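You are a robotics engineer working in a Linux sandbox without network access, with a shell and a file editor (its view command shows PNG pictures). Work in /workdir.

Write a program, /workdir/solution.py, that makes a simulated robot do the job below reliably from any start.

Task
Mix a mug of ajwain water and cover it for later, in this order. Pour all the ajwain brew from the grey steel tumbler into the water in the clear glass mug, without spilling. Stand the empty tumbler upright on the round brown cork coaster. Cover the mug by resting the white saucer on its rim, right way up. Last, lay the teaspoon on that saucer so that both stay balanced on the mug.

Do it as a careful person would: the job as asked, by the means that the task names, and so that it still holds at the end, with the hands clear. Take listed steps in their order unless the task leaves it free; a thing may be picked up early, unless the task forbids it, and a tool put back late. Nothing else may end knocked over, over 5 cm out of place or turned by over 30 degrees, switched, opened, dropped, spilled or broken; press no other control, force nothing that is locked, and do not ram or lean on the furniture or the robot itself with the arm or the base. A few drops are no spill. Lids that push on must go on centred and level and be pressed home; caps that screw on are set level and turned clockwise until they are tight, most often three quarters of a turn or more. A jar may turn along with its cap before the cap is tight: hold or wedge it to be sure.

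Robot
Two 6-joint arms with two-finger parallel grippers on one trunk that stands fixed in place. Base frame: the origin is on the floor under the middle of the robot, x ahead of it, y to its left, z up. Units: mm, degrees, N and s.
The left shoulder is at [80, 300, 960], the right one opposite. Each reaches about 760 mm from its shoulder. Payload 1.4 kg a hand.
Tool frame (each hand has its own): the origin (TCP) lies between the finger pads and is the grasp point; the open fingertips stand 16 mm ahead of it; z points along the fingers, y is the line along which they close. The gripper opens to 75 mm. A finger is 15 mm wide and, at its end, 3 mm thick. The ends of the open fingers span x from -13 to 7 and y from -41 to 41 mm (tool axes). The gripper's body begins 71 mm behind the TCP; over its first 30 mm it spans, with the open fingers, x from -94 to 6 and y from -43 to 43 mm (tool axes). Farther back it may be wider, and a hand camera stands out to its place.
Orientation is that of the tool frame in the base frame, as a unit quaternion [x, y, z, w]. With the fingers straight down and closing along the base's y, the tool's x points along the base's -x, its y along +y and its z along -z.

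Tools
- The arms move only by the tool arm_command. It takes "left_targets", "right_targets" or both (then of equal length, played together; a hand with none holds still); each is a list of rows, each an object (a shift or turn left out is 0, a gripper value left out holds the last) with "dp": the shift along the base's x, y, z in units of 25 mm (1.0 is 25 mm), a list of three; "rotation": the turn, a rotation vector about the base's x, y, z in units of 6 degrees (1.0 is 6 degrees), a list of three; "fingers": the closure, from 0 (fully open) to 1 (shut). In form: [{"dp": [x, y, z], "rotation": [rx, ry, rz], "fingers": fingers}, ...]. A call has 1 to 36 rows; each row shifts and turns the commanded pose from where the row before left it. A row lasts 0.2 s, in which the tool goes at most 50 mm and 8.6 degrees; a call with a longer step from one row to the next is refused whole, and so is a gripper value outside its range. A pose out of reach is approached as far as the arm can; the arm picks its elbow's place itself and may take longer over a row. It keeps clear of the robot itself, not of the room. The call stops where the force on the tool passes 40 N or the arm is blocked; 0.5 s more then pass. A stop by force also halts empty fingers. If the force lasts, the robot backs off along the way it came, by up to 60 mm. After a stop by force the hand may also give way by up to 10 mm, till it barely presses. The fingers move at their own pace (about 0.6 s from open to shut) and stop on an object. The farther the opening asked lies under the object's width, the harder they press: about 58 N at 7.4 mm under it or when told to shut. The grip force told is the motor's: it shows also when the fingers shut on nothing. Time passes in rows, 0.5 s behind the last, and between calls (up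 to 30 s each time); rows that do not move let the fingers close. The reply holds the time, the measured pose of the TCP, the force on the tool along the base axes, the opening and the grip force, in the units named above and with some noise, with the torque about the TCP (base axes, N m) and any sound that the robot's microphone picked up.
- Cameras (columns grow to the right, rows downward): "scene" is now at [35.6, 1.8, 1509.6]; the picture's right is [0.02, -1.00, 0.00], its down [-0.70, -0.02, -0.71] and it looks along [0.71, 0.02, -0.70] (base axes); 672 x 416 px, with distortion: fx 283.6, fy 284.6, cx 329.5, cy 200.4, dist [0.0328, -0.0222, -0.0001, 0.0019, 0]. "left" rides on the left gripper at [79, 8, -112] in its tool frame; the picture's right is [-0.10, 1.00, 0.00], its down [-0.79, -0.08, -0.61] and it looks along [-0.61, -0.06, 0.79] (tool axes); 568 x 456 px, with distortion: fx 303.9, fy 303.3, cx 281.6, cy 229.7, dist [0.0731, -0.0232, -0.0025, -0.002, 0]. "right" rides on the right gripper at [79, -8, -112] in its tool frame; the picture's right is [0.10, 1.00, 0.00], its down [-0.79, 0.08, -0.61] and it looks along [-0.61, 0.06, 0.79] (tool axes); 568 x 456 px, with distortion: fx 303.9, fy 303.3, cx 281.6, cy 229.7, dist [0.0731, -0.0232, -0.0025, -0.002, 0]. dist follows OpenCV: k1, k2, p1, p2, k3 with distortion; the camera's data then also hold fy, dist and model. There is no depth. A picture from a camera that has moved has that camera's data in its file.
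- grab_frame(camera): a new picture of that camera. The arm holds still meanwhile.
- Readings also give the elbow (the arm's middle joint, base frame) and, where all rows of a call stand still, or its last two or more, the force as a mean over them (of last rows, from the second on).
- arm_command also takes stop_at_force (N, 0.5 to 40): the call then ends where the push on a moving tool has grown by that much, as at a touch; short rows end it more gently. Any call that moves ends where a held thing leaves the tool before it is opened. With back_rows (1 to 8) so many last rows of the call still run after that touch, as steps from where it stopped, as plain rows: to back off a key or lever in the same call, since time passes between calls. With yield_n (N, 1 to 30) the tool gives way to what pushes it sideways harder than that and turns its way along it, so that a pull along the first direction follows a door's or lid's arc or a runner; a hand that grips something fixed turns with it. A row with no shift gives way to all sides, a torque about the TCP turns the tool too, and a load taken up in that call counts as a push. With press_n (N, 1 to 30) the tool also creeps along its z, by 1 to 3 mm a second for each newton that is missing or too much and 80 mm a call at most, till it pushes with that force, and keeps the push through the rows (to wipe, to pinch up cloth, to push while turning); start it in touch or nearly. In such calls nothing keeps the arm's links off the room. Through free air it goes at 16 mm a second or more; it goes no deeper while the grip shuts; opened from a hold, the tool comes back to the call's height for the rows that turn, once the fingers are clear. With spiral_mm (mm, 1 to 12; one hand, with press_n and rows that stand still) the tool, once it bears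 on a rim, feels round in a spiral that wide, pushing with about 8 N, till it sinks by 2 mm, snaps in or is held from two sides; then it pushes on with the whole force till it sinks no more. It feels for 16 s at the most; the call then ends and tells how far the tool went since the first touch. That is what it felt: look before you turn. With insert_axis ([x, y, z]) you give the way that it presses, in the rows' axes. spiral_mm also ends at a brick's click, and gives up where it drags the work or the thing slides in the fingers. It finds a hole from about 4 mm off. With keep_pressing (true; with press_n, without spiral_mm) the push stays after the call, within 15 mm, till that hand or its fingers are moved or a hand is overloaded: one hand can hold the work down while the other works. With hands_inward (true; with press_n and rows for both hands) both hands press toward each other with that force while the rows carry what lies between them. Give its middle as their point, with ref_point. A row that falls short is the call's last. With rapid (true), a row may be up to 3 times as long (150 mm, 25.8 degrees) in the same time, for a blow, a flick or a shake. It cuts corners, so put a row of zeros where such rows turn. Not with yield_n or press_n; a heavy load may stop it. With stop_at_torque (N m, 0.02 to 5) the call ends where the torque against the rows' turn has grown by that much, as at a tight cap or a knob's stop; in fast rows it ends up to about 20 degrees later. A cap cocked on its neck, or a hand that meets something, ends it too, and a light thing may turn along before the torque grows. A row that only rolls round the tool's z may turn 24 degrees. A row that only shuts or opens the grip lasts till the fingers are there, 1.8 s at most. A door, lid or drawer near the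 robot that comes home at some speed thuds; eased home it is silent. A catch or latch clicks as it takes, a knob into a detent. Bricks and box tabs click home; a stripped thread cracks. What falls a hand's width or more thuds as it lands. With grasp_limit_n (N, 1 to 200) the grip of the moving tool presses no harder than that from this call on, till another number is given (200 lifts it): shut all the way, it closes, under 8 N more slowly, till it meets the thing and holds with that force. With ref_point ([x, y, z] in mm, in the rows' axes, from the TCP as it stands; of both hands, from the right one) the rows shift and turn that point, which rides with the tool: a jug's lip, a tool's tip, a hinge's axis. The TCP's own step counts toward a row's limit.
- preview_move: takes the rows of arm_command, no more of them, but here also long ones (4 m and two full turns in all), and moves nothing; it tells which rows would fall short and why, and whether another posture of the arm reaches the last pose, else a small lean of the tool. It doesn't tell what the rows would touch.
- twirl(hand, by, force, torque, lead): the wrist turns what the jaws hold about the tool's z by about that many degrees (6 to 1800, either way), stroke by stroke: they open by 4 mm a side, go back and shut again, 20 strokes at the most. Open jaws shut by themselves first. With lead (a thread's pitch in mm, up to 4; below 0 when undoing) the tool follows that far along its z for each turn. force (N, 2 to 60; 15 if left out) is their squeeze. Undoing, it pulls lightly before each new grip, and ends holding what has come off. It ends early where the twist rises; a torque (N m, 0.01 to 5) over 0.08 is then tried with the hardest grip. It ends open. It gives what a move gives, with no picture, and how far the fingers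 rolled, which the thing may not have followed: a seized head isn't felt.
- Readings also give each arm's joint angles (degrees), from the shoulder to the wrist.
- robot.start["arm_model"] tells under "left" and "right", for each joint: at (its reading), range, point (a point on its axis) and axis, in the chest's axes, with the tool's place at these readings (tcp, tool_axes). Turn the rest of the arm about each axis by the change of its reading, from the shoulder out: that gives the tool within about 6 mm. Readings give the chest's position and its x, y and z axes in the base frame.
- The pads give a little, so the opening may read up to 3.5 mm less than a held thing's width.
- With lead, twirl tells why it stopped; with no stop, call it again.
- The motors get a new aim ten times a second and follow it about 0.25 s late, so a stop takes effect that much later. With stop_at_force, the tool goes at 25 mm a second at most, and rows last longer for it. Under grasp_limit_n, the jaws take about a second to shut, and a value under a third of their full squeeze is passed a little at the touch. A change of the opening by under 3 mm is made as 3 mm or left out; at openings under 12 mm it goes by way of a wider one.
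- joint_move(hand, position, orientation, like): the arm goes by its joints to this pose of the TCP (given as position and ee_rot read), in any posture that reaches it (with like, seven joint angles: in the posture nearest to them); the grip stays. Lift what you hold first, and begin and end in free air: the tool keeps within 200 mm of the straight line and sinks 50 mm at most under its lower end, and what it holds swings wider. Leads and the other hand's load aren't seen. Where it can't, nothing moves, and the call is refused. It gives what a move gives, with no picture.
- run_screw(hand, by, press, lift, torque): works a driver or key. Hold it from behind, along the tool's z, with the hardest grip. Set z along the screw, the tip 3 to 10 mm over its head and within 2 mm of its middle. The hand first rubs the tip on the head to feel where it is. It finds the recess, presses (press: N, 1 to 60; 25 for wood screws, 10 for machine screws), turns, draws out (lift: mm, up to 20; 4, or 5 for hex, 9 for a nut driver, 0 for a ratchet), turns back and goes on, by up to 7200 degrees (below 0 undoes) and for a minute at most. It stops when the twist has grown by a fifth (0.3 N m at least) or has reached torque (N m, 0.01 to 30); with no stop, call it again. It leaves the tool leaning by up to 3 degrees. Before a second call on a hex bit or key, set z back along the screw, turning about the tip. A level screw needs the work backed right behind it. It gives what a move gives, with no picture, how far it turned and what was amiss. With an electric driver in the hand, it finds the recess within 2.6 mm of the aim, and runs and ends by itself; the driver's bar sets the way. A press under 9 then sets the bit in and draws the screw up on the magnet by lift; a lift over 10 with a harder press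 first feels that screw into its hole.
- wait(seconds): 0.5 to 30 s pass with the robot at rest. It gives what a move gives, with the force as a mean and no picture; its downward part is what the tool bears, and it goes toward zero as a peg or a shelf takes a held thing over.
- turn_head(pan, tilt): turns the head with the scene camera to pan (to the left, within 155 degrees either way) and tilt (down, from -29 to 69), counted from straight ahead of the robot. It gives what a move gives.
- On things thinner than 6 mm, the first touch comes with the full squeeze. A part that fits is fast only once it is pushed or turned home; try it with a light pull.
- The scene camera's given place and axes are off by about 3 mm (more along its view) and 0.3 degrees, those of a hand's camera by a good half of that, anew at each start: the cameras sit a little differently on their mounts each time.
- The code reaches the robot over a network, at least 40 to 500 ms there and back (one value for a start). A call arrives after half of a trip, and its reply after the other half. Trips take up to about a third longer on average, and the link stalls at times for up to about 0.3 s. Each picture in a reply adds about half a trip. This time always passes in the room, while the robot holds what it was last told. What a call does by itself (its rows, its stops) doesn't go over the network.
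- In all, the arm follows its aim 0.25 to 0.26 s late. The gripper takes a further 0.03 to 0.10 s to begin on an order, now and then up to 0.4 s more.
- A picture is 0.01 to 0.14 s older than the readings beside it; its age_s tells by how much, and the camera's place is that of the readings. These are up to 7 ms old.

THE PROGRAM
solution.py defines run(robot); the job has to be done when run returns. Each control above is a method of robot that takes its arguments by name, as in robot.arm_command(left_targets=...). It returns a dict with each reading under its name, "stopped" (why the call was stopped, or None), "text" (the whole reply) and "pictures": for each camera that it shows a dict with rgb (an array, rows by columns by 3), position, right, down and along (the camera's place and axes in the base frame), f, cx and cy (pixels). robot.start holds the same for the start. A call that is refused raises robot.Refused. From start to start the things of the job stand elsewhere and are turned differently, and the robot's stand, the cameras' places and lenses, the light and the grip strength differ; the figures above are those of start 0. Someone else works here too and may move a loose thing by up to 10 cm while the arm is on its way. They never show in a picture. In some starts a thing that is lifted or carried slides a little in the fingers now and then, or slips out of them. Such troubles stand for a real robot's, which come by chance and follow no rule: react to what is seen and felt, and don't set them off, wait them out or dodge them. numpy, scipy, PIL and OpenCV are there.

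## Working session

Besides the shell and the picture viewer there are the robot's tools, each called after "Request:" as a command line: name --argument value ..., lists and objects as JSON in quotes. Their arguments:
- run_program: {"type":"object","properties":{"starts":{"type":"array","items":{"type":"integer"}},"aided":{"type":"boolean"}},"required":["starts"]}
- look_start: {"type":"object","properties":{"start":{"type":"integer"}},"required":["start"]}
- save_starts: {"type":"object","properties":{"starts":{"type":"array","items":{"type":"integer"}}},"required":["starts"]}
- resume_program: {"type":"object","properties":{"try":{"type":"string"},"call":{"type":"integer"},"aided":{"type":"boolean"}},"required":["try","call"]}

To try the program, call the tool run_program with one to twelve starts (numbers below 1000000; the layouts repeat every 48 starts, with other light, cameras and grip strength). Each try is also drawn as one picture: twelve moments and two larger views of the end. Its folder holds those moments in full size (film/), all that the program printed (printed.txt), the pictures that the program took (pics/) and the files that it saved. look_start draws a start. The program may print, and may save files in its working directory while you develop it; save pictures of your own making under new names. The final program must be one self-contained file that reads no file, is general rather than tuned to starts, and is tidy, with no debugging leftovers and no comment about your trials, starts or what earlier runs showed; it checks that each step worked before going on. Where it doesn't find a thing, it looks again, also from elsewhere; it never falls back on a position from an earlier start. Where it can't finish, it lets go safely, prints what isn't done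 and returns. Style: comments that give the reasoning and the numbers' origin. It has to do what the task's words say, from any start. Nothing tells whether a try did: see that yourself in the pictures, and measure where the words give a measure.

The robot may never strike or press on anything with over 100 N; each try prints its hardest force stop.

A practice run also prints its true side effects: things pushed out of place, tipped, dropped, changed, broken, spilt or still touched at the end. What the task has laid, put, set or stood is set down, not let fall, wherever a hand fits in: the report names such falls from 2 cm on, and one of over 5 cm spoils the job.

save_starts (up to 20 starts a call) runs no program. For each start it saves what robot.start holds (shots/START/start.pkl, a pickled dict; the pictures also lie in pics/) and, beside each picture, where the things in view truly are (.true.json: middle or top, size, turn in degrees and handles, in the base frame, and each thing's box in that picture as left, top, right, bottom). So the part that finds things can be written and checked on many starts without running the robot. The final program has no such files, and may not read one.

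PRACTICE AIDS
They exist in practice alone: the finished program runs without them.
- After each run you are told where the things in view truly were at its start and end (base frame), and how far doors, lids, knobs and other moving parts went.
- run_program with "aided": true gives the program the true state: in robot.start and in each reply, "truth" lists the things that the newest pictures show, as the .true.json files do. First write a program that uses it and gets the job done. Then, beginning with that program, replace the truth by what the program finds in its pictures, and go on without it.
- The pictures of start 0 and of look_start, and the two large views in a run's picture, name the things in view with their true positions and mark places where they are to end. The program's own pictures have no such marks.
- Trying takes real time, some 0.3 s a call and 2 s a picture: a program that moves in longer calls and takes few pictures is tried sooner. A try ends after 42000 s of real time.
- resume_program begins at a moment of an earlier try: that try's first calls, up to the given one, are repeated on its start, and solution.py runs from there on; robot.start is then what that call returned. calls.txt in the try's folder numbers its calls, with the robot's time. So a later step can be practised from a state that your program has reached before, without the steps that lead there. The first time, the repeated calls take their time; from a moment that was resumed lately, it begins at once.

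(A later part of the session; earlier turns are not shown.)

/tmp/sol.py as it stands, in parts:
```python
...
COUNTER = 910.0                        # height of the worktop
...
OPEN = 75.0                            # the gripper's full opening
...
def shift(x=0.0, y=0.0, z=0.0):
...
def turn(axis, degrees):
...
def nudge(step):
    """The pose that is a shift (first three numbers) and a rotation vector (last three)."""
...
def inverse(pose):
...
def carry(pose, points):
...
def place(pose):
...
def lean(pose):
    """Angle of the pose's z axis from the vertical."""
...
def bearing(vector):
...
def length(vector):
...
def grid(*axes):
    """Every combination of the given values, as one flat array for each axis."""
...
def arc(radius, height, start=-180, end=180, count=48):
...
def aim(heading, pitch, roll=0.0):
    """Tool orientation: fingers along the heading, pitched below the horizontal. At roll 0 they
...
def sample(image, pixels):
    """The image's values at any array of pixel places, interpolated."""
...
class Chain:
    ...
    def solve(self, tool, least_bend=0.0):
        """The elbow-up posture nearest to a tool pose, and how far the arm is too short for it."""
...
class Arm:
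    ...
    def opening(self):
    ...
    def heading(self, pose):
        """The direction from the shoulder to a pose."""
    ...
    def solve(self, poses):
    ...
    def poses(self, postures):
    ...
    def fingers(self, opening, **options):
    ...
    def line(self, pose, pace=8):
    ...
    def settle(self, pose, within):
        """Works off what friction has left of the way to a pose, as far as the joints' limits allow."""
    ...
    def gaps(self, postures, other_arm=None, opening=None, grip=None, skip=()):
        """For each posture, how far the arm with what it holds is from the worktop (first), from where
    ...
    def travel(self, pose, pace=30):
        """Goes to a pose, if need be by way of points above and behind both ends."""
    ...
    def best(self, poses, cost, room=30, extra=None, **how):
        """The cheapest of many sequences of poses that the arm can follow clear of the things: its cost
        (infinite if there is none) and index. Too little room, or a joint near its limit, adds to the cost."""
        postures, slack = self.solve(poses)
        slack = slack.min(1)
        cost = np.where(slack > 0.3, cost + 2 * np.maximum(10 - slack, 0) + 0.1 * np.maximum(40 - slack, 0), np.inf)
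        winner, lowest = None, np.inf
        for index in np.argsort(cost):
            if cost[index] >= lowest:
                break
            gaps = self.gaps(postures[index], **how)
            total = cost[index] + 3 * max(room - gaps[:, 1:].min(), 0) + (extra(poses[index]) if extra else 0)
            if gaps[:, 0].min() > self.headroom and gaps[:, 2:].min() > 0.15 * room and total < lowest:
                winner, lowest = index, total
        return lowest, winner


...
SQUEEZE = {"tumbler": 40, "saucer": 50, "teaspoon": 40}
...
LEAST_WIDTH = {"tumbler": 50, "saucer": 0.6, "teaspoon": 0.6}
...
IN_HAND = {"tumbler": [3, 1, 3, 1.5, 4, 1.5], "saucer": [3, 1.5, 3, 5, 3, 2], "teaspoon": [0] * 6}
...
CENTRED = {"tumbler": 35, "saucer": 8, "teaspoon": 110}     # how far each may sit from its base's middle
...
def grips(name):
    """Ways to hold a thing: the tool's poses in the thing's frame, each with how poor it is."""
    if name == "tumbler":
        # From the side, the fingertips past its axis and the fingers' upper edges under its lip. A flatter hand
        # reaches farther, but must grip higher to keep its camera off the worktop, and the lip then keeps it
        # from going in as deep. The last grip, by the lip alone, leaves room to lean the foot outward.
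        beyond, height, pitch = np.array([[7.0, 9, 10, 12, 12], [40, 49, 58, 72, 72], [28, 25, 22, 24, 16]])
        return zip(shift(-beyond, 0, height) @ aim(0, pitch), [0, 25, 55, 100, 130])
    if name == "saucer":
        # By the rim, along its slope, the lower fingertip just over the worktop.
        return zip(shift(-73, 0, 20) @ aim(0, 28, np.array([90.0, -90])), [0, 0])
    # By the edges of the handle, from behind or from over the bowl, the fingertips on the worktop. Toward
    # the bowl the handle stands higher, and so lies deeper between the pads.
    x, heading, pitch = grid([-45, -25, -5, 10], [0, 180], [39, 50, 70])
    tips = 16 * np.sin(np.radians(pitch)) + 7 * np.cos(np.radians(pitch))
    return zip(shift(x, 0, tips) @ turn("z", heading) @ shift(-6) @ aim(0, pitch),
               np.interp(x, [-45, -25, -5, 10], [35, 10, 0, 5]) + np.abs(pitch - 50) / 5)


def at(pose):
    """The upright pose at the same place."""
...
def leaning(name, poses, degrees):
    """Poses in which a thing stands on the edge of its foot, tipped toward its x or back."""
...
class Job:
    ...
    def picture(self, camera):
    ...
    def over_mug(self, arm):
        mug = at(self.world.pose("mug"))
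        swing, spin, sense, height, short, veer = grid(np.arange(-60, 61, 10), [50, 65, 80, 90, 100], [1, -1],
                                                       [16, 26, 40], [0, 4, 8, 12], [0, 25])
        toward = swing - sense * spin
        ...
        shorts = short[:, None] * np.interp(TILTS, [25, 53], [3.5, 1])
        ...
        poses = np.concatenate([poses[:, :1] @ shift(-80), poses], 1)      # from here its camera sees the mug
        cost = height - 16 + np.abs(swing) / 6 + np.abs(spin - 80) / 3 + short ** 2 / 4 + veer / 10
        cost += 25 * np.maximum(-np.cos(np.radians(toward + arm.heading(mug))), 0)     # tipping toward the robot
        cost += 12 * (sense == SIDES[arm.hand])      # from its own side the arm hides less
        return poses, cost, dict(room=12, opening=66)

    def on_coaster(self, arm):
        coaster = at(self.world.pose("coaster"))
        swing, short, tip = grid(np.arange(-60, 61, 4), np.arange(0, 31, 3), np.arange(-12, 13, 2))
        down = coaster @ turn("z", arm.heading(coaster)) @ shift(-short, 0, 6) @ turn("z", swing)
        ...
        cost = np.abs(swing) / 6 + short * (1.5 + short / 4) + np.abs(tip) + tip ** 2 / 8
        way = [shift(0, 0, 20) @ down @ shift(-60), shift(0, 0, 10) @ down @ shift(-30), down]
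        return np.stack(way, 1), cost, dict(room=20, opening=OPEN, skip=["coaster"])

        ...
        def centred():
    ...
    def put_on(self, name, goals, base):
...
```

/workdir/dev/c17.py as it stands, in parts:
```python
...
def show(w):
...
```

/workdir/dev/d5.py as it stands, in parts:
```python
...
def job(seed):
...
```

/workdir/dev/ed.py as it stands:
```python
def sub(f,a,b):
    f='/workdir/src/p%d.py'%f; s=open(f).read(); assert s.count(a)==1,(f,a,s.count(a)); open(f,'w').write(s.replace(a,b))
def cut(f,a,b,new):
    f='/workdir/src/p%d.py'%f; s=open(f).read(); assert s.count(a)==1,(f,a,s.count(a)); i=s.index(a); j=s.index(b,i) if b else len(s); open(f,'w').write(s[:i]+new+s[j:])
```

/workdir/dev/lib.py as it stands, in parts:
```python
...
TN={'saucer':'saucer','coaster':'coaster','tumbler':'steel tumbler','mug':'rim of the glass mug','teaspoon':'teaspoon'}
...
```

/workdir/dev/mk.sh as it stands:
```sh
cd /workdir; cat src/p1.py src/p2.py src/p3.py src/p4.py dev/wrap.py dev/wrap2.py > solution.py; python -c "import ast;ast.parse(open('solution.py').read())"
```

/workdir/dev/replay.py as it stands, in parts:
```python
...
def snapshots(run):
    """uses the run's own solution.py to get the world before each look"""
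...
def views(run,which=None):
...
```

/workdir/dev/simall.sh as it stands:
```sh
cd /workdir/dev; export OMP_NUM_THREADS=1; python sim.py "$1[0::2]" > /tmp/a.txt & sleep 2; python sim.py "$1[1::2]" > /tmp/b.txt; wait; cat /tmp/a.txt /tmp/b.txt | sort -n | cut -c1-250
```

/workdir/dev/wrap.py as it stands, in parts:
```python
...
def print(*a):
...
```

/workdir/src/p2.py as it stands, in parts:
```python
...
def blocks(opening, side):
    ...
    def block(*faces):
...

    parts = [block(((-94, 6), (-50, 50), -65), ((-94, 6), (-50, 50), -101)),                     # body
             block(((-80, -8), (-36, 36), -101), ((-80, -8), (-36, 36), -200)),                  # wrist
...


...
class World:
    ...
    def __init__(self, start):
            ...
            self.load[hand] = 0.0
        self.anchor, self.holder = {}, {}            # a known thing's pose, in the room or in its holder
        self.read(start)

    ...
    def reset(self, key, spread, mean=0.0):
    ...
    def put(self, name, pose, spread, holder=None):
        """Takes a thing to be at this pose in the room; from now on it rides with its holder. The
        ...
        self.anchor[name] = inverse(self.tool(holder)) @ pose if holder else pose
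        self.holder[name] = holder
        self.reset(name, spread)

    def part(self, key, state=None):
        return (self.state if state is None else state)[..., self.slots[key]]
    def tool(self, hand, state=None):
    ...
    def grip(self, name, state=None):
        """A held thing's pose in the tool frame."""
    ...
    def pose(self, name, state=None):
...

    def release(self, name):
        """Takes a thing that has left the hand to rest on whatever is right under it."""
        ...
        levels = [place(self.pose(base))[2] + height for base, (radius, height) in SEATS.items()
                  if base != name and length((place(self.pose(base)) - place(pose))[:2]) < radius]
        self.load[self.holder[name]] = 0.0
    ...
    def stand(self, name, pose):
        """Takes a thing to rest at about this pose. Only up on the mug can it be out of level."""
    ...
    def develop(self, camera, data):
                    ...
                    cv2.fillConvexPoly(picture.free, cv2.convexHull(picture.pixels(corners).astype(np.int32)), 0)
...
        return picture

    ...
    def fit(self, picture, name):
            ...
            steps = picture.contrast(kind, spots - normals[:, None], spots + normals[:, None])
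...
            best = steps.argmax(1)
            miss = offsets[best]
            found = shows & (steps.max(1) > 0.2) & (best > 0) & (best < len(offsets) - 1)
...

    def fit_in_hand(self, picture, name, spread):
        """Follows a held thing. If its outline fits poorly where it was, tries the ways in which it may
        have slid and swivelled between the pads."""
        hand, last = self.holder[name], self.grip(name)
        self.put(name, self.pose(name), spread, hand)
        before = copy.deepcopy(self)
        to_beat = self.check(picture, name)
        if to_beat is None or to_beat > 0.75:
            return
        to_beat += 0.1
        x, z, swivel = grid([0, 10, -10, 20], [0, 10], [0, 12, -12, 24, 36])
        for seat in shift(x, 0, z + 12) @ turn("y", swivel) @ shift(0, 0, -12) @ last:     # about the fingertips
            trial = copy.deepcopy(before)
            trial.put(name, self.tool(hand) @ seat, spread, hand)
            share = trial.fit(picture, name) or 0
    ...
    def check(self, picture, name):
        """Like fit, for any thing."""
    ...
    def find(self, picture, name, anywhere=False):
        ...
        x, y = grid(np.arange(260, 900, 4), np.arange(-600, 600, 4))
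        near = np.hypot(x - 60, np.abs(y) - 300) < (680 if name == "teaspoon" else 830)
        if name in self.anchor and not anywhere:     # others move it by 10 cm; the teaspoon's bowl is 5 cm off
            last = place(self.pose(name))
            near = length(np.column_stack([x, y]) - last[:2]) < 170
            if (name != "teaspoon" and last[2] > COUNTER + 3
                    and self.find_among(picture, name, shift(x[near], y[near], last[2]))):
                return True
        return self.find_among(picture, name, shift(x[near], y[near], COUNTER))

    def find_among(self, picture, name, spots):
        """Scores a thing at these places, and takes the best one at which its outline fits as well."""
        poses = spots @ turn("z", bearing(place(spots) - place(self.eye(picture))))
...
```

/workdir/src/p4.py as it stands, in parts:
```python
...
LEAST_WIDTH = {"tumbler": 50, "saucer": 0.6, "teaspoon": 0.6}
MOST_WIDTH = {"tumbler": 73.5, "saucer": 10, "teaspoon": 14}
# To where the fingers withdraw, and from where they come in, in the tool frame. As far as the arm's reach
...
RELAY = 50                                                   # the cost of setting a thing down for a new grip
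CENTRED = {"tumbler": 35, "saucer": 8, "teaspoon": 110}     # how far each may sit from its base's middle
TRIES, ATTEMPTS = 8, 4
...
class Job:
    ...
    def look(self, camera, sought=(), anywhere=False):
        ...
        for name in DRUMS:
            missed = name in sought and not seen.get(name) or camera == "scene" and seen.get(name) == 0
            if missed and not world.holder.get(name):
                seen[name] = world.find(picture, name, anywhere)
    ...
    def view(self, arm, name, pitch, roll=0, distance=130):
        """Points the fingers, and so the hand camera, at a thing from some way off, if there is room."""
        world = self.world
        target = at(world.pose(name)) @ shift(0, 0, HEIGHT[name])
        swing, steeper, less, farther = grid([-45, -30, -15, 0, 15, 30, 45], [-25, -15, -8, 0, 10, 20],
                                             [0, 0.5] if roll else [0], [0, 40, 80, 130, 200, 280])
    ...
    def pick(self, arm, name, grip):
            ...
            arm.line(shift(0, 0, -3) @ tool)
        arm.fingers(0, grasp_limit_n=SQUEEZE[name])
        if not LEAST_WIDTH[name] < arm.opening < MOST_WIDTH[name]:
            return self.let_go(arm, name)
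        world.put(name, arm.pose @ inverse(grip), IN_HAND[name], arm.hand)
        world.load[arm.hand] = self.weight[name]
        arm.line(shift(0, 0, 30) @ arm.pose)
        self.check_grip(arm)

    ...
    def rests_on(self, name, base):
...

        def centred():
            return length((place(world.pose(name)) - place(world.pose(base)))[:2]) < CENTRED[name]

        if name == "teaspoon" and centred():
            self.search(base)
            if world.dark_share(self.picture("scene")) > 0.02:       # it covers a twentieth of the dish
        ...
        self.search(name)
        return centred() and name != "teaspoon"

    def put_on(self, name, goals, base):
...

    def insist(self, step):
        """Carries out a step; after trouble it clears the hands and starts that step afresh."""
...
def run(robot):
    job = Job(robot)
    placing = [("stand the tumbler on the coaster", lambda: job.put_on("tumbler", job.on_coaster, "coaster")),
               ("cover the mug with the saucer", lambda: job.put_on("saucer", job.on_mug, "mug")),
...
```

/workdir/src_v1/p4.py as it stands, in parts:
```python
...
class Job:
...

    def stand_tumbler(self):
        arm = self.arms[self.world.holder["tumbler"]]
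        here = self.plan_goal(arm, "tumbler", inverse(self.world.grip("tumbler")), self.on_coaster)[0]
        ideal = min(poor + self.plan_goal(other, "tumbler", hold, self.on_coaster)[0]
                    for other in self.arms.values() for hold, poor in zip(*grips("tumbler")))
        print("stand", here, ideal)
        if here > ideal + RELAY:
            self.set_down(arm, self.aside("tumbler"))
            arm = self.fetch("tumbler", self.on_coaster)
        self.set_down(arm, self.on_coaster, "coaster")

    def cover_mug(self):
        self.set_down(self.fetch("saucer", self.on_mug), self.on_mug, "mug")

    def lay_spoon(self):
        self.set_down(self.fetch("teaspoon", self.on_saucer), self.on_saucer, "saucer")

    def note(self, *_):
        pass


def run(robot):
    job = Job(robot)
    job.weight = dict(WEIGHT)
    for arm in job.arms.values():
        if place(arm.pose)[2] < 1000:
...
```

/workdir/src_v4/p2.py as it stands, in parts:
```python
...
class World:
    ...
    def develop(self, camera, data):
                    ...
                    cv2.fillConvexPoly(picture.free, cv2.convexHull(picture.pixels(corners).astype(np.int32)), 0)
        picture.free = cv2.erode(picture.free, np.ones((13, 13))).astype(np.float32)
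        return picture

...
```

```bash
cd /workdir/dev; cat > e1.py <<'EOF'
from ed import *
sub(2,'''        picture.free = cv2.erode(picture.free, np.ones((13, 13))).astype(np.float32)
''','''        doubt = 13 if camera == "scene" else 3       # a hand's own fingers show just where they are expected
        picture.free = cv2.erode(picture.free, np.ones((doubt, doubt))).astype(np.float32)
''')
sub(2,'''            best = steps.argmax(1)
''','''            steps *= sample(picture.free, spots)     # the edge of a finger is not the thing's
            best = steps.argmax(1)
''')
EOF
PYTHONPATH=. python e1.py; export OMP_NUM_THREADS=1; (python c25.py 019_start19 019_start22 019_start46 > /tmp/a.txt &  python c25.py 019_start24 019_start30 019_start40 > /tmp/b.txt; wait); cat /tmp/a.txt /tmp/b.txt | sed 's/ w[0-9.]* / /g'
```

```text
019_19
    #48 d9h30p21(+1)| #51 d9h30p25(+0)| #53 d10h30p25(-2)| #55 d9h31p23(-1)| #57 d8h33p22(+0)| #58 d7h32p23(-0)| #60 d5h31p27| #62 d5h30p25| #64 d4h31p21| #67 d-5h33p25| #73 d2h32p24(-1)| #74 d9h31p26(-3)| #77 d9h30p23(-0)| #79 d8h30p19(+3)|
019_22
    #57 d3h39p24(+0)| #59 d1h41p24(-0)| #61 d-1h41p26(-1)| #62 d-1h41p26(-1)| #64 d0h41p24| #66 d-1h40p22| #69 d0h41p18| #71 d0h41p18L| #77 d1h41p16(+1)| #78 d1h41p16(+1)| #80 d-1h39p18(+1)| #82 d1h37p14(+1)| #86 d-1h40p18(+0)| #88 d0h40p16| #90 d0h40p16| #92 d0h40p15| #94 d-1h38p13| #100 d-3h38p15(+0)| #101 d-2h39p17(+2)| #103 d2h32p24(-5)| #105 d5h46p13(+0)| #107 d6h47p13(-0)|
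019_46
    #43 d10h30p29(+0)| #45 d11h30p29(-1)| #47 d11h30p29(-0)| #48 d11h30p29(-0)| #50 d12h30p27| #52 d12h31p29| #54 d11h31p29| #56 d10h31p30| #62 d9h31p29(-1)| #63 d9h31p29(-1)| #66 d9h31p30(+1)| #68 d10h30p32(+3)|
tilt rms 1.5 over 5: 0 32
019_24
    #46 d8h31p29(-0)| #49 d11h31p28(+0)|
    #79 d5h39p21(-1)| #81 d4h36p14(+0)| #83 d8h34p23(+0)| #85 d9h34p22(-1)| #86 d8h35p14(+1)| #88 d4h33p19| #90 d7h34p16| #92 d8h33p20| #95 d9h30p26| #101 d10h24p33(+5)| #102 d12h22p35(+7)| #104 d12h23p34(-7)| #106 d14h21p35(-11)|
    #133 d-2h59p12(+0)| #135 d-3h58p14(-0)|
    #162 d-3h62p20(+0)| #164 d-4h62p21(-0)| #166 d-4h62p21(-0)|
019_30
    #52 d8h30p28(-0)| #54 d9h29p28(-2)| #56 d9h29p28(-2)| #57 d9h29p28(-2)| #59 d9h30p26| #61 d9h30p26| #63 d7h31p27| #65 d6h30p28| #71 d7h30p26(-2)| #72 d7h30p26(-2)| #74 d7h30p26(-1)|
    #101 d0h63p24(-0)| #103 d0h63p24(+1)|
    #129 d5h69p19(-1)| #131 d5h67p2(-0)| #133 d4h67p1(-0)| #135 d4h67p-0(+1)|
019_40
    #48 d8h30p29(+1)| #50 d8h29p31(+2)| #52 d8h29p31(+1)| #53 d8h29p31(+2)| #55 d10h30p28| #57 d11h30p29| #59 d10h31p30| #61 d8h31p31| #67 d8h31p29(-1)| #68 d4h31p33(-1)| #70 d6h31p29(-1)|
    #99 d3h63p22(-0)| #101 d-0h60p12(-1)| #103 d-2h59p12(-0)| #105 d-4h59p13(-0)|
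tilt rms 2.6 over 5: 4 40
```

```bash
cd /workdir/dev; python c17.py 5 019_start24:79,83,86,92,104 019_start22:71,103 019_start19:51,64,67
```

```text
(no output)
```

View /workdir/dev/t.png

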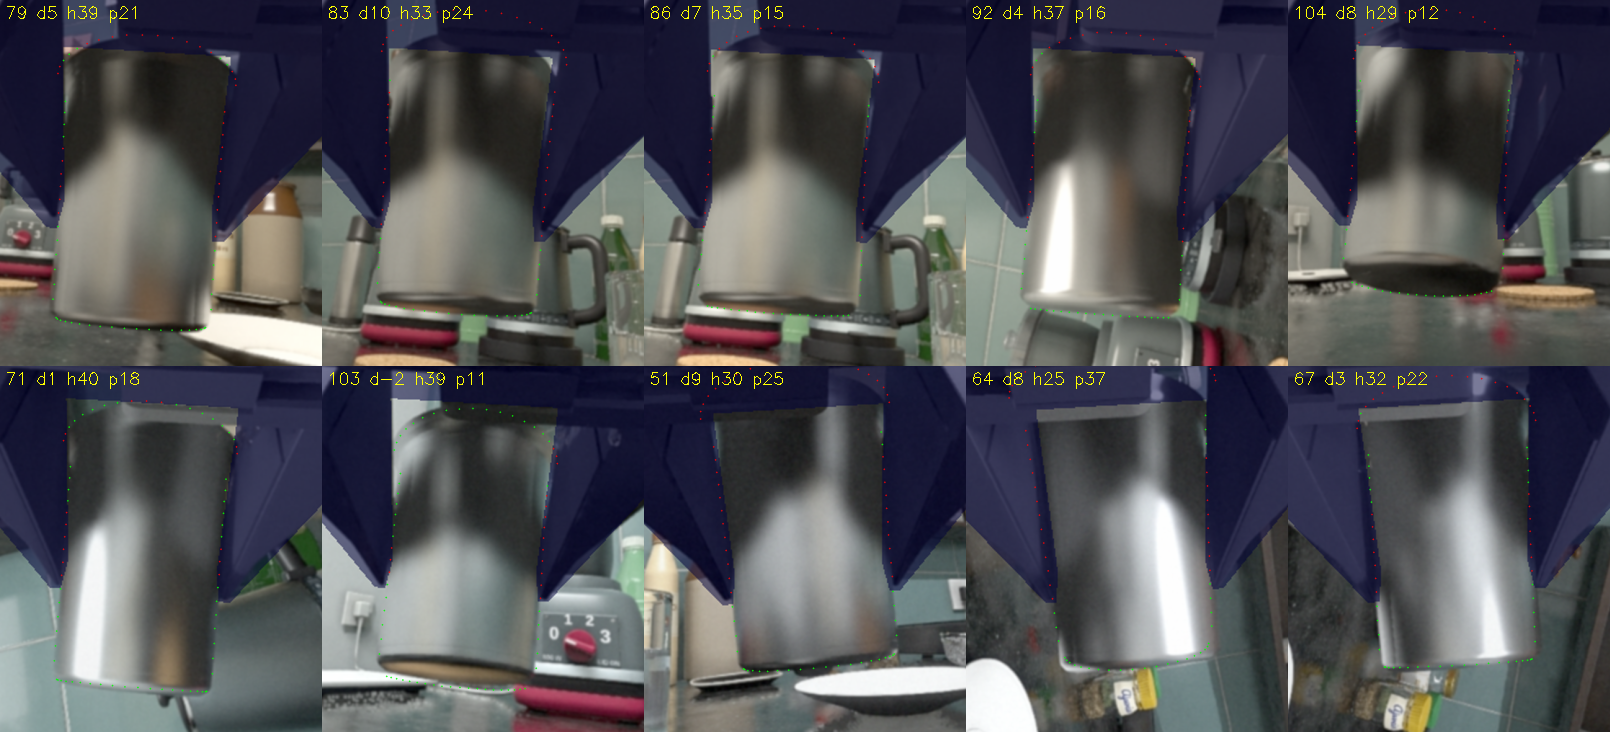

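```bash
cd /workdir/dev; cat > e2.py <<'EOF'
from ed import *
cut(2,'    def fit_in_hand(self','        x, z, swivel = grid(','''    def fit_in_hand(self, picture, name, spread):
        """Follows a held thing. If its outline fits poorly where it was, tries the ways in which it may
        have slid and swivelled between the pads."""
        hand, last, slots = self.holder[name], self.grip(name), self.slots[name]
        # The tumbler tapers, so it cannot move much while the opening stays the same.
        steady = name == "tumbler" and abs(self.opening[hand] - self.last_opening) < 0.3
        self.last_opening = self.opening[hand]
        self.cov[slots, slots] += np.square(spread) * (0.03 if steady else 1)
        before = copy.deepcopy(self)
        share = self.check(picture, name)
        if share is None or share > (0 if steady else 0.75):
            return
        to_beat = 0.85 if steady else share + 0.1
''')
sub(2,'''        self.anchor, self.holder = {}, {}   ''','''        self.last_opening = OPEN                     # when a held thing was last looked at
        self.anchor, self.holder = {}, {}   ''')
sub(2,"parts = [block(((-94, 6), (-50, 50), -65),","parts = [block(((-94, 6), (-50, 50), -62),")
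EOF
PYTHONPATH=. python e2.py
cat > c25.py <<'EOF'
from replay import *
from c17 import show
# replays the in-hand tracking of the tumbler over whole episodes
E=[]
for run in sys.argv[1:]:
    last=None; o=run[:3]+'_'+run.split('start')[-1]; sn=snapshots(run)
    ns=[n for n,(cam,d) in sn.items() if d['holder'].get('tumbler')==cam]
    for n,w,pic,r in views(run,ns):
        sl=w.slots['tumbler']; ix=np.ix_(sl,sl)
        if last is None or n-last[0]>14 or last[2]!=pic.camera: o+='\n   '; w.put('tumbler',w.pose('tumbler'),0,pic.camera)
        else: w.anchor['tumbler']=last[1]; w.reset('tumbler',1); w.last_opening=last[3]; w.cov[ix]=last[4]
        b=w.grip('tumbler'); st=abs(w.last_opening-w.opening[pic.camera])<.3; w.fit_in_hand(pic,'tumbler',IN_HAND['tumbler']); last=(n,w.grip('tumbler'),pic.camera,w.last_opening,w.cov[ix].copy())
        t=[t for t in r['truth'] if t['name']==TN['tumbler']]; e=''
        if t and t[0]['tilt']<30: e='(%+.0f)'%(lean(w.pose('tumbler'))-t[0]['tilt']); E.append(lean(w.pose('tumbler'))-t[0]['tilt'])
        o+=' %d %s%s%s%s|'%(n,'' if st else 'W%.1f '%w.opening[pic.camera],show(w).replace(' ',''),e,'L' if np.allclose(b,w.grip('tumbler')) else '')
    print(o)
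print('tilt rms %.1f'%np.sqrt(np.mean(np.square(E))),'over 5:',(np.abs(E)>5).sum(),len(E))
EOF
export OMP_NUM_THREADS=1; (python c25.py 019_start19 019_start22 019_start46 017_start24 > /tmp/a.txt &  python c25.py 019_start24 019_start30 019_start40 > /tmp/b.txt; wait); cat /tmp/a.txt /tmp/b.txt
```

```text
019_19
    48 W62.1 d9h30p21(+1)| 51 d8h32p22(+1)| 53 d8h32p23(+0)| 55 d8h32p22(-0)| 57 d8h32p22(-0)| 58 d8h32p23(-0)| 60 d6h31p22| 62 d7h31p23| 64 d6h31p24| 67 d6h31p24| 73 d6h31p25(-2)| 74 d6h31p25(-2)| 77 d7h31p23(-1)| 79 d8h30p23(-1)|
019_22
    57 W65.5 d7h38p26(-0)| 59 d6h39p25(-2)| 61 d6h39p25(-2)| 62 d6h39p25(-2)| 64 d6h39p26| 66 W62.9 d5h38p25| 69 d5h38p25L| 71 d5h38p25L| 77 W62.4 d1h40p16(+1)| 78 d1h40p16(+1)| 80 d2h39p17(-0)| 82 d2h39p17(-0)L| 86 d2h39p17(-0)L| 88 d1h40p16| 90 d1h40p16| 92 d1h40p16| 94 W61.6 d-1h38p13| 100 W60.8 d-3h38p14(+0)| 101 d-3h38p14(+1)| 103 d-3h38p14(-1)L| 105 d-3h38p14(-2)L| 107 d-3h38p14(-2)L|
019_46
    43 W67.8 d10h30p29(+0)| 45 d10h30p29(-1)| 47 d11h30p29(-0)| 48 d11h30p29(-0)| 50 d11h30p28| 52 d12h30p29| 54 d11h31p28| 56 d11h31p29| 62 d10h31p29(-1)| 63 d10h31p29(-1)| 66 d9h31p30(+0)| 68 d9h31p30(+1)|
017_24
    46 W63.6 d-0h50p21(-1)| 49 d-0h50p21(-0)|
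    77 W64.7 d2h54p15(-1)| 79 W63.7 d-5h74p-12(+4)| 80 d-4h75p-12(+4)| 82 d-3h75p-11(+4)| 83 d-3h75p-11(+4)| 85 d-3h75p-10| 86 d-3h75p-10| 88 d-3h75p-10| 89 d-3h75p-10| 91 d-3h76p-10| 92 d-3h76p-10| 94 d-3h76p-10| 95 d-3h77p-9| 100 W59.8 d-7h78p-6(-3)| 101 d-8h78p-5(-3)| 102 d-8h78p-5(-4)| 104 d-8h78p-6(-3)| 105 d-9h78p-6(-3)|
tilt rms 1.9 over 5: 0 44
019_24
    46 W66.8 d8h31p29(-0)| 49 d8h31p29(-1)|
    79 W62.7 d8h37p25(-5)| 81 W61.4 d9h32p27(-6)| 83 d10h33p25(+2)| 85 d10h33p24(+2)| 86 d10h33p24(+1)| 88 d10h33p24| 90 d9h32p24| 92 d9h32p23| 95 d9h31p25| 101 W59.9 d11h23p35(+7)| 102 d12h22p35(+7)| 104 d12h22p34(-7)| 106 d12h22p35(-11)|
    133 W63.4 d-2h59p12(+0)| 135 d-2h59p13(+0)|
    162 W67.3 d-3h62p20(+0)| 164 d-4h62p21(-1)| 166 d-4h62p21(-0)|
019_30
    52 W65.7 d8h30p28(-0)| 54 d9h29p28(-1)| 56 d9h29p28(-2)| 57 d9h29p28(-2)| 59 d9h29p28| 61 d9h29p28| 63 d8h30p27| 65 W62.1 d6h30p27| 71 W61.6 d6h30p27(-2)| 72 d6h30p27(-2)| 74 d7h30p26(-2)|
    101 W70.3 d0h63p24(-0)| 103 d0h63p24(+1)|
    129 W72.7 d5h69p19(-1)| 131 W65.7 d5h67p2(-0)| 133 d4h67p1(-1)| 135 d4h67p1(-0)|
019_40
    48 W66.6 d8h30p29(+1)| 50 d8h29p30(+1)| 52 d8h29p30(+1)| 53 d8h29p30(+1)L| 55 d10h30p28| 57 d10h30p28| 59 W66.2 d10h31p30| 61 d9h31p30| 67 d9h30p31(-2)| 68 d10h29p31(-3)| 70 d9h30p31(-2)|
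    99 W70.2 d3h63p22(-0)| 101 W63.0 d-1h60p12(-1)| 103 d-2h59p13(-1)| 105 d-3h59p13(-1)|
tilt rms 3.1 over 5: 5 40
```

```bash
cd /workdir/dev; cat > c26.py <<'EOF'
from lib import *
def pen(w,d,h,p):
    g=inverse(shift(d,0,h)@aim(0,p)@shift(0,0,-16)); lip=carry(g,arc(38,92,count=360)); b=abs(lip[:,1])>min(w/2+1.5,37.9)
    return (lip[b,0]+6+(16-lip[b,2])*44/64).max()
for a in [(65.7,8,30,28),(62.1,6,30,27),(66.6,8,30,29),(67.8,10,30,29),(70.3,0,63,24),(72.7,5,69,19),(65.7,5,67,2),(63,-1,60,12),(65.5,6,39,25),(62.9,5,38,25),(62.9,1,41,18),(62.4,1,40,16),(62.1,8,32,22),(62.7,8,37,25),(62.7,5,39,21),(61.4,9,32,27),(61.4,8,35,14),(59.9,12,22,35),(59.9,8,29,10),(63.6,0,50,21)]:
    print(a,'%.0f'%pen(*a),end=' | ')
EOF
python c26.py
```

```text
(65.7, 8, 30, 28) -3 | (62.1, 6, 30, 27) -3 | (66.6, 8, 30, 29) -2 | (67.8, 10, 30, 29) -2 | (70.3, 0, 63, 24) -3 | (72.7, 5, 69, 19) -3 | (65.7, 5, 67, 2) -3 | (63, -1, 60, 12) -5 | (65.5, 6, 39, 25) -3 | (62.9, 5, 38, 25) -2 | (62.9, 1, 41, 18) -13 | (62.4, 1, 40, 16) -15 | (62.1, 8, 32, 22) -7 | (62.7, 8, 37, 25) 0 | (62.7, 5, 39, 21) -7 | (61.4, 9, 32, 27) 2 | (61.4, 8, 35, 14) -15 | (59.9, 12, 22, 35) 14 | (59.9, 8, 29, 10) -24 | (63.6, 0, 50, 21) -5 | 
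```

```bash
cd /workdir/dev; cat > e3.py <<'EOF'
from ed import *
sub(2,'''        self.last_opening = self.opening[hand]
        self.cov[slots, slots] += np.square(spread) * (0.03 if steady else 1)
''','''        self.last_opening = self.opening[hand]
        self.cov[slots, slots] += np.square(spread) * (0.03 if steady else 1)
        if name == "tumbler" and not steady:         # the fingers' edges squeeze its lip forward
            self.state[slots[4]] += 4
''')
sub(2,'''        self.holder[name] = holder
''','''        self.holder[name] = holder
        if holder:
            self.last_opening = self.opening[holder]
''')
sub(3,'''            total = cost[index] + 3 * max(room - gaps[:, 1:].min(), 0) + (extra(poses[index]) if extra else 0)
''','''            total = cost[index] + 3 * max(room - gaps[:, 1:].min(), 0) + 15 * max(3 - gaps[:, 1].min(), 0)
            total += extra(poses[index]) if extra else 0
''')
cut(4,'''        # From the side, the fingertips past its axis''','''    if name == "saucer":
        # By the rim''','''        # From the side, the fingertips past its axis and the fingers' upper edges under its lip. A flatter hand
        # reaches farther, but must grip higher to keep its camera off the worktop, and the lip then keeps it
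        # from going in as deep.
        beyond, height, pitch = np.array([[7.0, 8, 10], [40, 49, 58], [28, 25, 22]])
        return zip(shift(-beyond, 0, height) @ aim(0, pitch), [0, 30, 90])
''')
cut(4,'''        swing, short, tip = grid(np.arange(-60, 61, 4)''','''        way = [shift(0, 0, 20) @ down''','''        # At the very end of the arm's reach, the tumbler is put on the near side of the coaster, or slides
        # down the last bit between the opening fingers: that lets the hand lie flatter.
        swing, short, tip, slide = grid(np.arange(-60, 61, 4), np.arange(0, 37, 4), np.arange(-12, 13, 2), [0, 6, 12])
        down = coaster @ turn("z", arm.heading(coaster)) @ shift(-short, 0, 6 + slide) @ turn("z", swing)
        down = leaning("tumbler", down, tip)
        cost = np.abs(swing) / 6 + short * (1 + short / 10) + np.abs(tip) + tip ** 2 / 10 + 3 * slide
''')
sub(4,"[50, 65, 80, 90, 100]","[50, 65, 78, 88]")
sub(4,"np.abs(spin - 80) / 3 + short ** 2 / 4 + veer / 10\n","short ** 2 / 4 + veer / 10\n        cost += np.interp(spin, [50, 65, 78, 88], [8, 2, 0, 20])    # at 90 the stream nears the lower finger\n")
EOF
PYTHONPATH=. python e3.py; cat > c18.py <<'EOF'
from d5 import *
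swing, short, tip, slide = grid(np.arange(-60, 61, 4), np.arange(0, 37, 4), np.arange(-12, 13, 2), [0, 6, 12])
for seed in (6,14,24,25,30,34,37,40,45):
    j,T=job(seed); o=''
    for h,arm in j.arms.items():
        C=at(T['coaster']); D=length((place(C)-arm.chain.base)[:2])
        if D>790: continue
        o+='\n   %s %.0f'%(h[0],D); poses,costs,how=j.on_coaster(arm)
        for k,(g,poor) in enumerate(grips('tumbler')):
            t=time.time(); c,i=arm.best(poses@g,costs,grip=('tumbler',inverse(g)),**how)
            o+=' | '+('--' if i is None else '%.0f: short %d sw %d tip %d sl %d hg %.0f'%(c+poor,short[i],swing[i],tip[i],slide[i],arm.gaps(arm.solve(poses[i]@g)[0],grip=('tumbler',inverse(g)),opening=OPEN)[:,1].min()))+' %.0fs'%(time.time()-t)
    print(seed,o,flush=True)
EOF
OMP_NUM_THREADS=1 timeout 550 python c18.py; python -c "
from lib import *
g=inverse(list(grips('tumbler'))[0][0]); print(lean(inverse(g))-90, lean(inverse(nudge([0,0,0,0,4,0])@g))-90)"
```

```text
6 
   l 774 | 211: short 32 sw 0 tip -10 sl 12 hg 57 1s | 186: short 24 sw 0 tip -10 sl 12 hg 56 0s | 201: short 20 sw 0 tip -8 sl 6 hg 55 1s
   r 740 | 119: short 16 sw -20 tip -8 sl 6 hg 14 2s | 116: short 8 sw -20 tip -8 sl 6 hg 15 2s | 143: short 8 sw -20 tip -6 sl 0 hg 16 1s
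14 
   l 735 | 46: short 4 sw 0 tip -8 sl 6 hg 54 0s | 48: short 4 sw 0 tip -6 sl 0 hg 55 0s | 102: short 0 sw 0 tip -4 sl 0 hg 55 0s
   r 770 | 290: short 36 sw -16 tip -10 sl 12 hg 6 1s | 254: short 28 sw -16 tip -10 sl 12 hg 7 2s | 232: short 12 sw 0 tip -10 sl 12 hg 5 1s
24 
   l 759 | 129: short 20 sw 0 tip -10 sl 12 hg 119 1s | 119: short 16 sw 0 tip -8 sl 6 hg 119 1s | 142: short 12 sw 0 tip -6 sl 0 hg 118 0s
25 
   r 775 | 735: short 36 sw 8 tip -10 sl 12 hg -22 1s | 275: short 32 sw 16 tip -10 sl 12 hg 10 1s | 272: short 24 sw 16 tip -10 sl 12 hg 13 1s
30 
   l 742 | -- 5s | -- 8s | -- 7s
   r 787 | -- 0s | -- 0s | 567: short 36 sw 16 tip -10 sl 12 hg -7 1s
34 
   l 772 | 314: short 32 sw -8 tip -10 sl 12 hg 0 1s | 230: short 24 sw -8 tip -10 sl 12 hg 6 1s | 229: short 12 sw -4 tip -10 sl 12 hg 12 1s
37 
   l 721 | 46: short 4 sw -20 tip -8 sl 6 hg 22 1s | 50: short 0 sw -20 tip -6 sl 0 hg 23 0s | 103: short 0 sw -20 tip -4 sl 0 hg 23 0s
   r 751 | -- 4s | -- 6s | -- 9s
40 
   l 756 | 378: short 24 sw -16 tip -10 sl 12 hg -6 3s | 262: short 20 sw -16 tip -8 sl 12 hg 0 5s | 208: short 4 sw -12 tip -10 sl 12 hg 6 3s
   r 777 | -- 1s | -- 1s | -- 3s
45 
   l 726 | 34: short 8 sw -8 tip -4 sl 0 hg 23 1s | 44: short 0 sw -8 tip -6 sl 0 hg 24 0s | 96: short 0 sw 0 tip -2 sl 0 hg 21 0s
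27.999999999999986 24.000000000000014
```

```bash
cd /workdir/dev; cat > e4.py <<'EOF'
from ed import *
sub(4,'''        # from going in as deep.
        beyond, height, pitch = np.array([[7.0, 8, 10], [40, 49, 58], [28, 25, 22]])
        return zip(shift(-beyond, 0, height) @ aim(0, pitch), [0, 30, 90])
''','''        # from going in as deep. The last grip holds by the lip alone, and is only for when nothing else reaches.
        beyond, height, pitch = np.array([[7.0, 8, 10, 12], [40, 49, 58, 72], [28, 25, 22, 24]])
        return zip(shift(-beyond, 0, height) @ aim(0, pitch), [0, 30, 90, 280])
''')
sub(4,''' + tip ** 2 / 10 + 3 * slide
''',''' + tip ** 2 / 10 + 3 * slide
        cost += 20 * np.maximum(short - 42 * np.sin(np.radians(tip)) - 36, 0)      # its weight nears the edge
''')
sub(4,'''CENTRED = {"tumbler": 35,''','''CENTRED = {"tumbler": 44,''')
sub(4,'''        arm.fingers(0, grasp_limit_n=SQUEEZE[name])
''','''        arm.fingers(0, grasp_limit_n=SQUEEZE[name])
        if name == "tumbler" and LEAST_WIDTH[name] < arm.opening < LIP_WIDTH:
            arm.fingers(OPEN)                        # too shallow: from such a grip it creeps out
            arm.line(at(arm.pose) @ turn("z", bearing(tool[:3, 2])) @ shift(4)
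                     @ turn("z", -bearing(tool[:3, 2])) @ inverse(at(arm.pose)) @ arm.pose)
            arm.fingers(0)
''')
sub(4,'''MOST_WIDTH = {''','''LIP_WIDTH = 63.5                                             # from here on the fingers also bear on the tumbler's lip
MOST_WIDTH = {''')
sub(4,'''        def centred():
            return length((place(world.pose(name)) - place(world.pose(base)))[:2]) < CENTRED[name]

        if name == "teaspoon" and centred():
''','''        if name == "teaspoon" and length(world.offset(name, base)) < CENTRED[name]:
''')
sub(4,'''        return centred() and name != "teaspoon"
''','''        return length(world.offset(name, base)) < CENTRED[name] and name != "teaspoon"
''')
sub(4,'''        world = self.world

        if name == "teaspoon" and length''','''        world = self.world
        if name == "teaspoon" and length''')
sub(2,'''    def release(self, name):''','''    def offset(self, name, base):
        """How far one thing stands beside another, along x and y."""
        return (place(self.pose(name)) - place(self.pose(base)))[:2]

    def release(self, name):''')
sub(2,'''if base != name and length((place(self.pose(base)) - place(pose))[:2]) < radius]''','''if base != name and length(self.offset(name, base)) < radius]''')
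sub(4,'''    def insist(self, step):''','''    def stand_tumbler(self):
        """Stands it on the coaster. Where its foot would overhang, the fingertips push it farther on:
        they need not get round it for that, and so reach some 30 mm farther."""
        world = self.world
        self.put_on("tumbler", self.on_coaster, "coaster")
        offset = world.offset("tumbler", "coaster")
        if length(offset) < 17:                      # the foot's radius is 24 mm less than the coaster's
            return
        swing, height, pitch, push = grid(np.arange(-30, 31, 6), [30, 40, 50, 60], np.arange(12, 31, 2), [10, 15, 20, 25])
        start = at(world.pose("tumbler")) @ turn("z", bearing(-offset))
        tips = turn("z", swing) @ shift(-26.5, 0, height) @ aim(0, pitch) @ shift(0, 0, -16)
        ways = np.stack([start @ shift(-20) @ tips, start @ shift(push) @ tips], 1)
        cost = np.abs(swing) / 3 + height / 3 + 3 * np.abs(length(offset) - push)
        (cost, index), arm = min(((arm.best(ways, cost, room=15, opening=30, skip=["tumbler", "coaster"]), arm)
                                  for arm in self.arms.values()), key=lambda option: option[0][0])
        if cost < 200:
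            arm.fingers(30)                          # a fork that keeps the round wall in its middle
            arm.travel(ways[index, 0], 20)
            arm.settle(ways[index, 0], 3)
            arm.line(ways[index, 1], 4)
            arm.line(ways[index, 0])
            world.stand("tumbler", start @ shift(push[index]))
            self.put_on("tumbler", self.on_coaster, "coaster")

    def insist(self, step):''')
sub(4,'''lambda: job.put_on("tumbler", job.on_coaster, "coaster")),''','''job.stand_tumbler),''')
# searching
cut(2,'''        near = np.hypot(x - 60''','''    def find_among''','''        near = np.hypot(x - 60, np.abs(y) - 300) < (680 if name == "teaspoon" else 830)
        if name in self.anchor:                      # others move it by 10 cm; the teaspoon's bowl is 5 cm off
            last = place(self.pose(name))
            about = length(np.column_stack([x, y]) - last[:2]) < 170
            if (name != "teaspoon" and last[2] > COUNTER + 3
                    and self.find_among(picture, name, shift(x[about], y[about], last[2]))):
                return True
            near = near if anywhere else about
        return self.find_among(picture, name, shift(x[near], y[near], COUNTER))

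''')
sub(4,'''            missed = name in sought and not seen.get(name) or camera == "scene" and seen.get(name) == 0
''','''            least = 0.8 if anywhere else 0           # once a thing has been missed, a poor fit proves nothing
            missed = name in sought and (seen.get(name) or 0) <= least or camera == "scene" and seen.get(name) == 0
''')
EOF
PYTHONPATH=. python e4.py; sed -i 's/for seed in (6,14,24,25,30,34,37,40,45)/for seed in (25,30,34,40)/' c18.py; OMP_NUM_THREADS=1 timeout 550 python c18.py; sh simall.sh "[6,14,24,25,30,34,37,40,45,22,19,47]"
```

```text
25 
   r 775 | 881: short 36 sw 8 tip -10 sl 12 hg -22 1s | 340: short 32 sw 16 tip -10 sl 12 hg 10 1s | 272: short 24 sw 16 tip -10 sl 12 hg 13 2s | 403: short 20 sw 16 tip -12 sl 0 hg 14 1s
30 
   l 742 | -- 7s | -- 9s | -- 13s | 669: short 0 sw -16 tip -10 sl 12 hg -12 10s
   r 787 | -- 0s | -- 0s | 713: short 36 sw 16 tip -10 sl 12 hg -7 1s | 754: short 28 sw 8 tip -12 sl 12 hg -10 1s
34 
   l 772 | 380: short 32 sw -8 tip -10 sl 12 hg 0 1s | 230: short 24 sw -8 tip -10 sl 12 hg 6 1s | 229: short 12 sw -4 tip -10 sl 12 hg 12 2s | 364: short 8 sw -8 tip -12 sl 0 hg 12 0s
40 
   l 756 | 378: short 24 sw -16 tip -10 sl 12 hg -6 3s | 262: short 20 sw -16 tip -8 sl 12 hg 0 4s | 208: short 4 sw -12 tip -10 sl 12 hg 6 4s | 358: short 0 sw -12 tip -12 sl 0 hg 7 1s
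   r 777 | -- 1s | -- 1s | -- 3s | 729: short 16 sw 0 tip -12 sl 12 hg -13 2s
6 35s 214 73 tum:R0 16 119 119 [off 16 lean 8 sl 0 gap 44] 2 sau:R1 1 18 tea:R21 9 [off 0 lean 4 sl 18 gap 83] Done. 
14 33s 249 74 tum:R0 24 373 0r [off 253 lean 0 sl 58 gap 100] 46 tum:L0 46 [off 4 lean 8 sl 8 gap 84] 8 sau:R0 1 25 tea:R21 16 [off 0 lean 8 sl 19 gap 95] Done. 
19 20s 218 126 tum:L1 97 97 0 [off 0 lean 0 sl 49 gap 100] 2 sau:R1 1 73 tea:R6 59 59 [off 10 lean 12 sl 10 gap 100] Done. 
22 28s 254 200 tum:R2 109 109 2 [off 0 lean 0 sl 23 gap 69] 2 sau:R1 1 54r tea:L6 inf 0r [off 255 lean 0 sl 45 gap 62] 102 tea:R0 64 64 [off 10 lean 12 sl 7 gap 100] Done. 
24 38s 288 7r tum:L0 inf 7r [off 450 lean 0 sl 50 gap 40] 248 tum:R2 108 108 inf 6r [off 450 lean 0 sl 50 gap 42] 119 tum:L1 89 89 [off 16 lean 8 sl 4 gap 100] 2 sau:R1 1 116 tea:R0 64 64 [off 10 lean 12 sl 8 gap 100] Done. 
25 42s 260 66 tum:R0 14 881 1r [off 331 lean 0 sl 50 gap 83] 273 tum:R2 182 182 [off 24 lean 10 sl 2 gap 41] 3 sau:R0 1 32 tea:R6 6 [off 0 lean 4 sl 51 gap 100] Done. 
30 175s 228 65 tum:L0 15 inf 12r [off 289 lean 0 sl 49 gap 83] 669 tum:L3 389 389 [off 0 lean 10 sl 7 gap 10] 2 sau:R1 1 34 tea:R21 27 [off 10 lean 14 sl 11 gap 60] Done. HANDLE 11 tumbler
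34 39s 233 64 tum:L0 14 380 13r [off 318 lean 0 sl 49 gap 92] 229 tum:L2 139 139 [off 12 lean 10 sl 2 gap 36] 4 sau:R0 1 24 tea:L15 7 [off 0 lean 4 sl 36 gap 100] Done. 
37 91s 242 64 tum:R0 14 inf 6r [off 237 lean 0 sl 55 gap 47] 46 tum:L0 46 [off 4 lean 8 sl 9 gap 51] 2 sau:R1 1 12 tea:R15 7 [off 0 lean 4 sl 30 gap 42] Done. 
40 102s 248 65 tum:R0 15 inf 11r [off 292 lean 0 sl 45 gap 70] 208 tum:L2 118 118 [off 4 lean 10 sl 6 gap 18] 2 sau:R0 1 66 tea:R21 8 [off 0 lean 4 sl 28 gap 68] Done. 
45 18s 221 49 tum:L0 14 34 [off 8 lean 4 sl 5 gap 69] 2 sau:R0 1 16 tea:L21 6 [off 2 lean 4 sl 44 gap 100] Done. 
47 27s 242 116 tum:R0 66 66 inf 0r [off 303 lean 0 sl 66 gap 52] 0 tum:L0 0 [off 0 lean 0 sl 51 gap 100] 2 sau:R1 1 67 tea:R6 53 53 [off 0 lean 12 sl 10 gap 100] Done. 
```

```bash
cd /workdir/dev; cat > e5.py <<'EOF'
from ed import *
cut(4,'''            arm.line(at(arm.pose) @ turn("z", bearing(tool[:3, 2]))''','''            arm.fingers(0)
''','''            arm.line(shift(*4.5 * tool[:2, 2]) @ arm.pose)
''')
EOF
PYTHONPATH=. python e5.py; sh mk.sh; cp -r ../src ../src_v5
```

```text
(no output)
```

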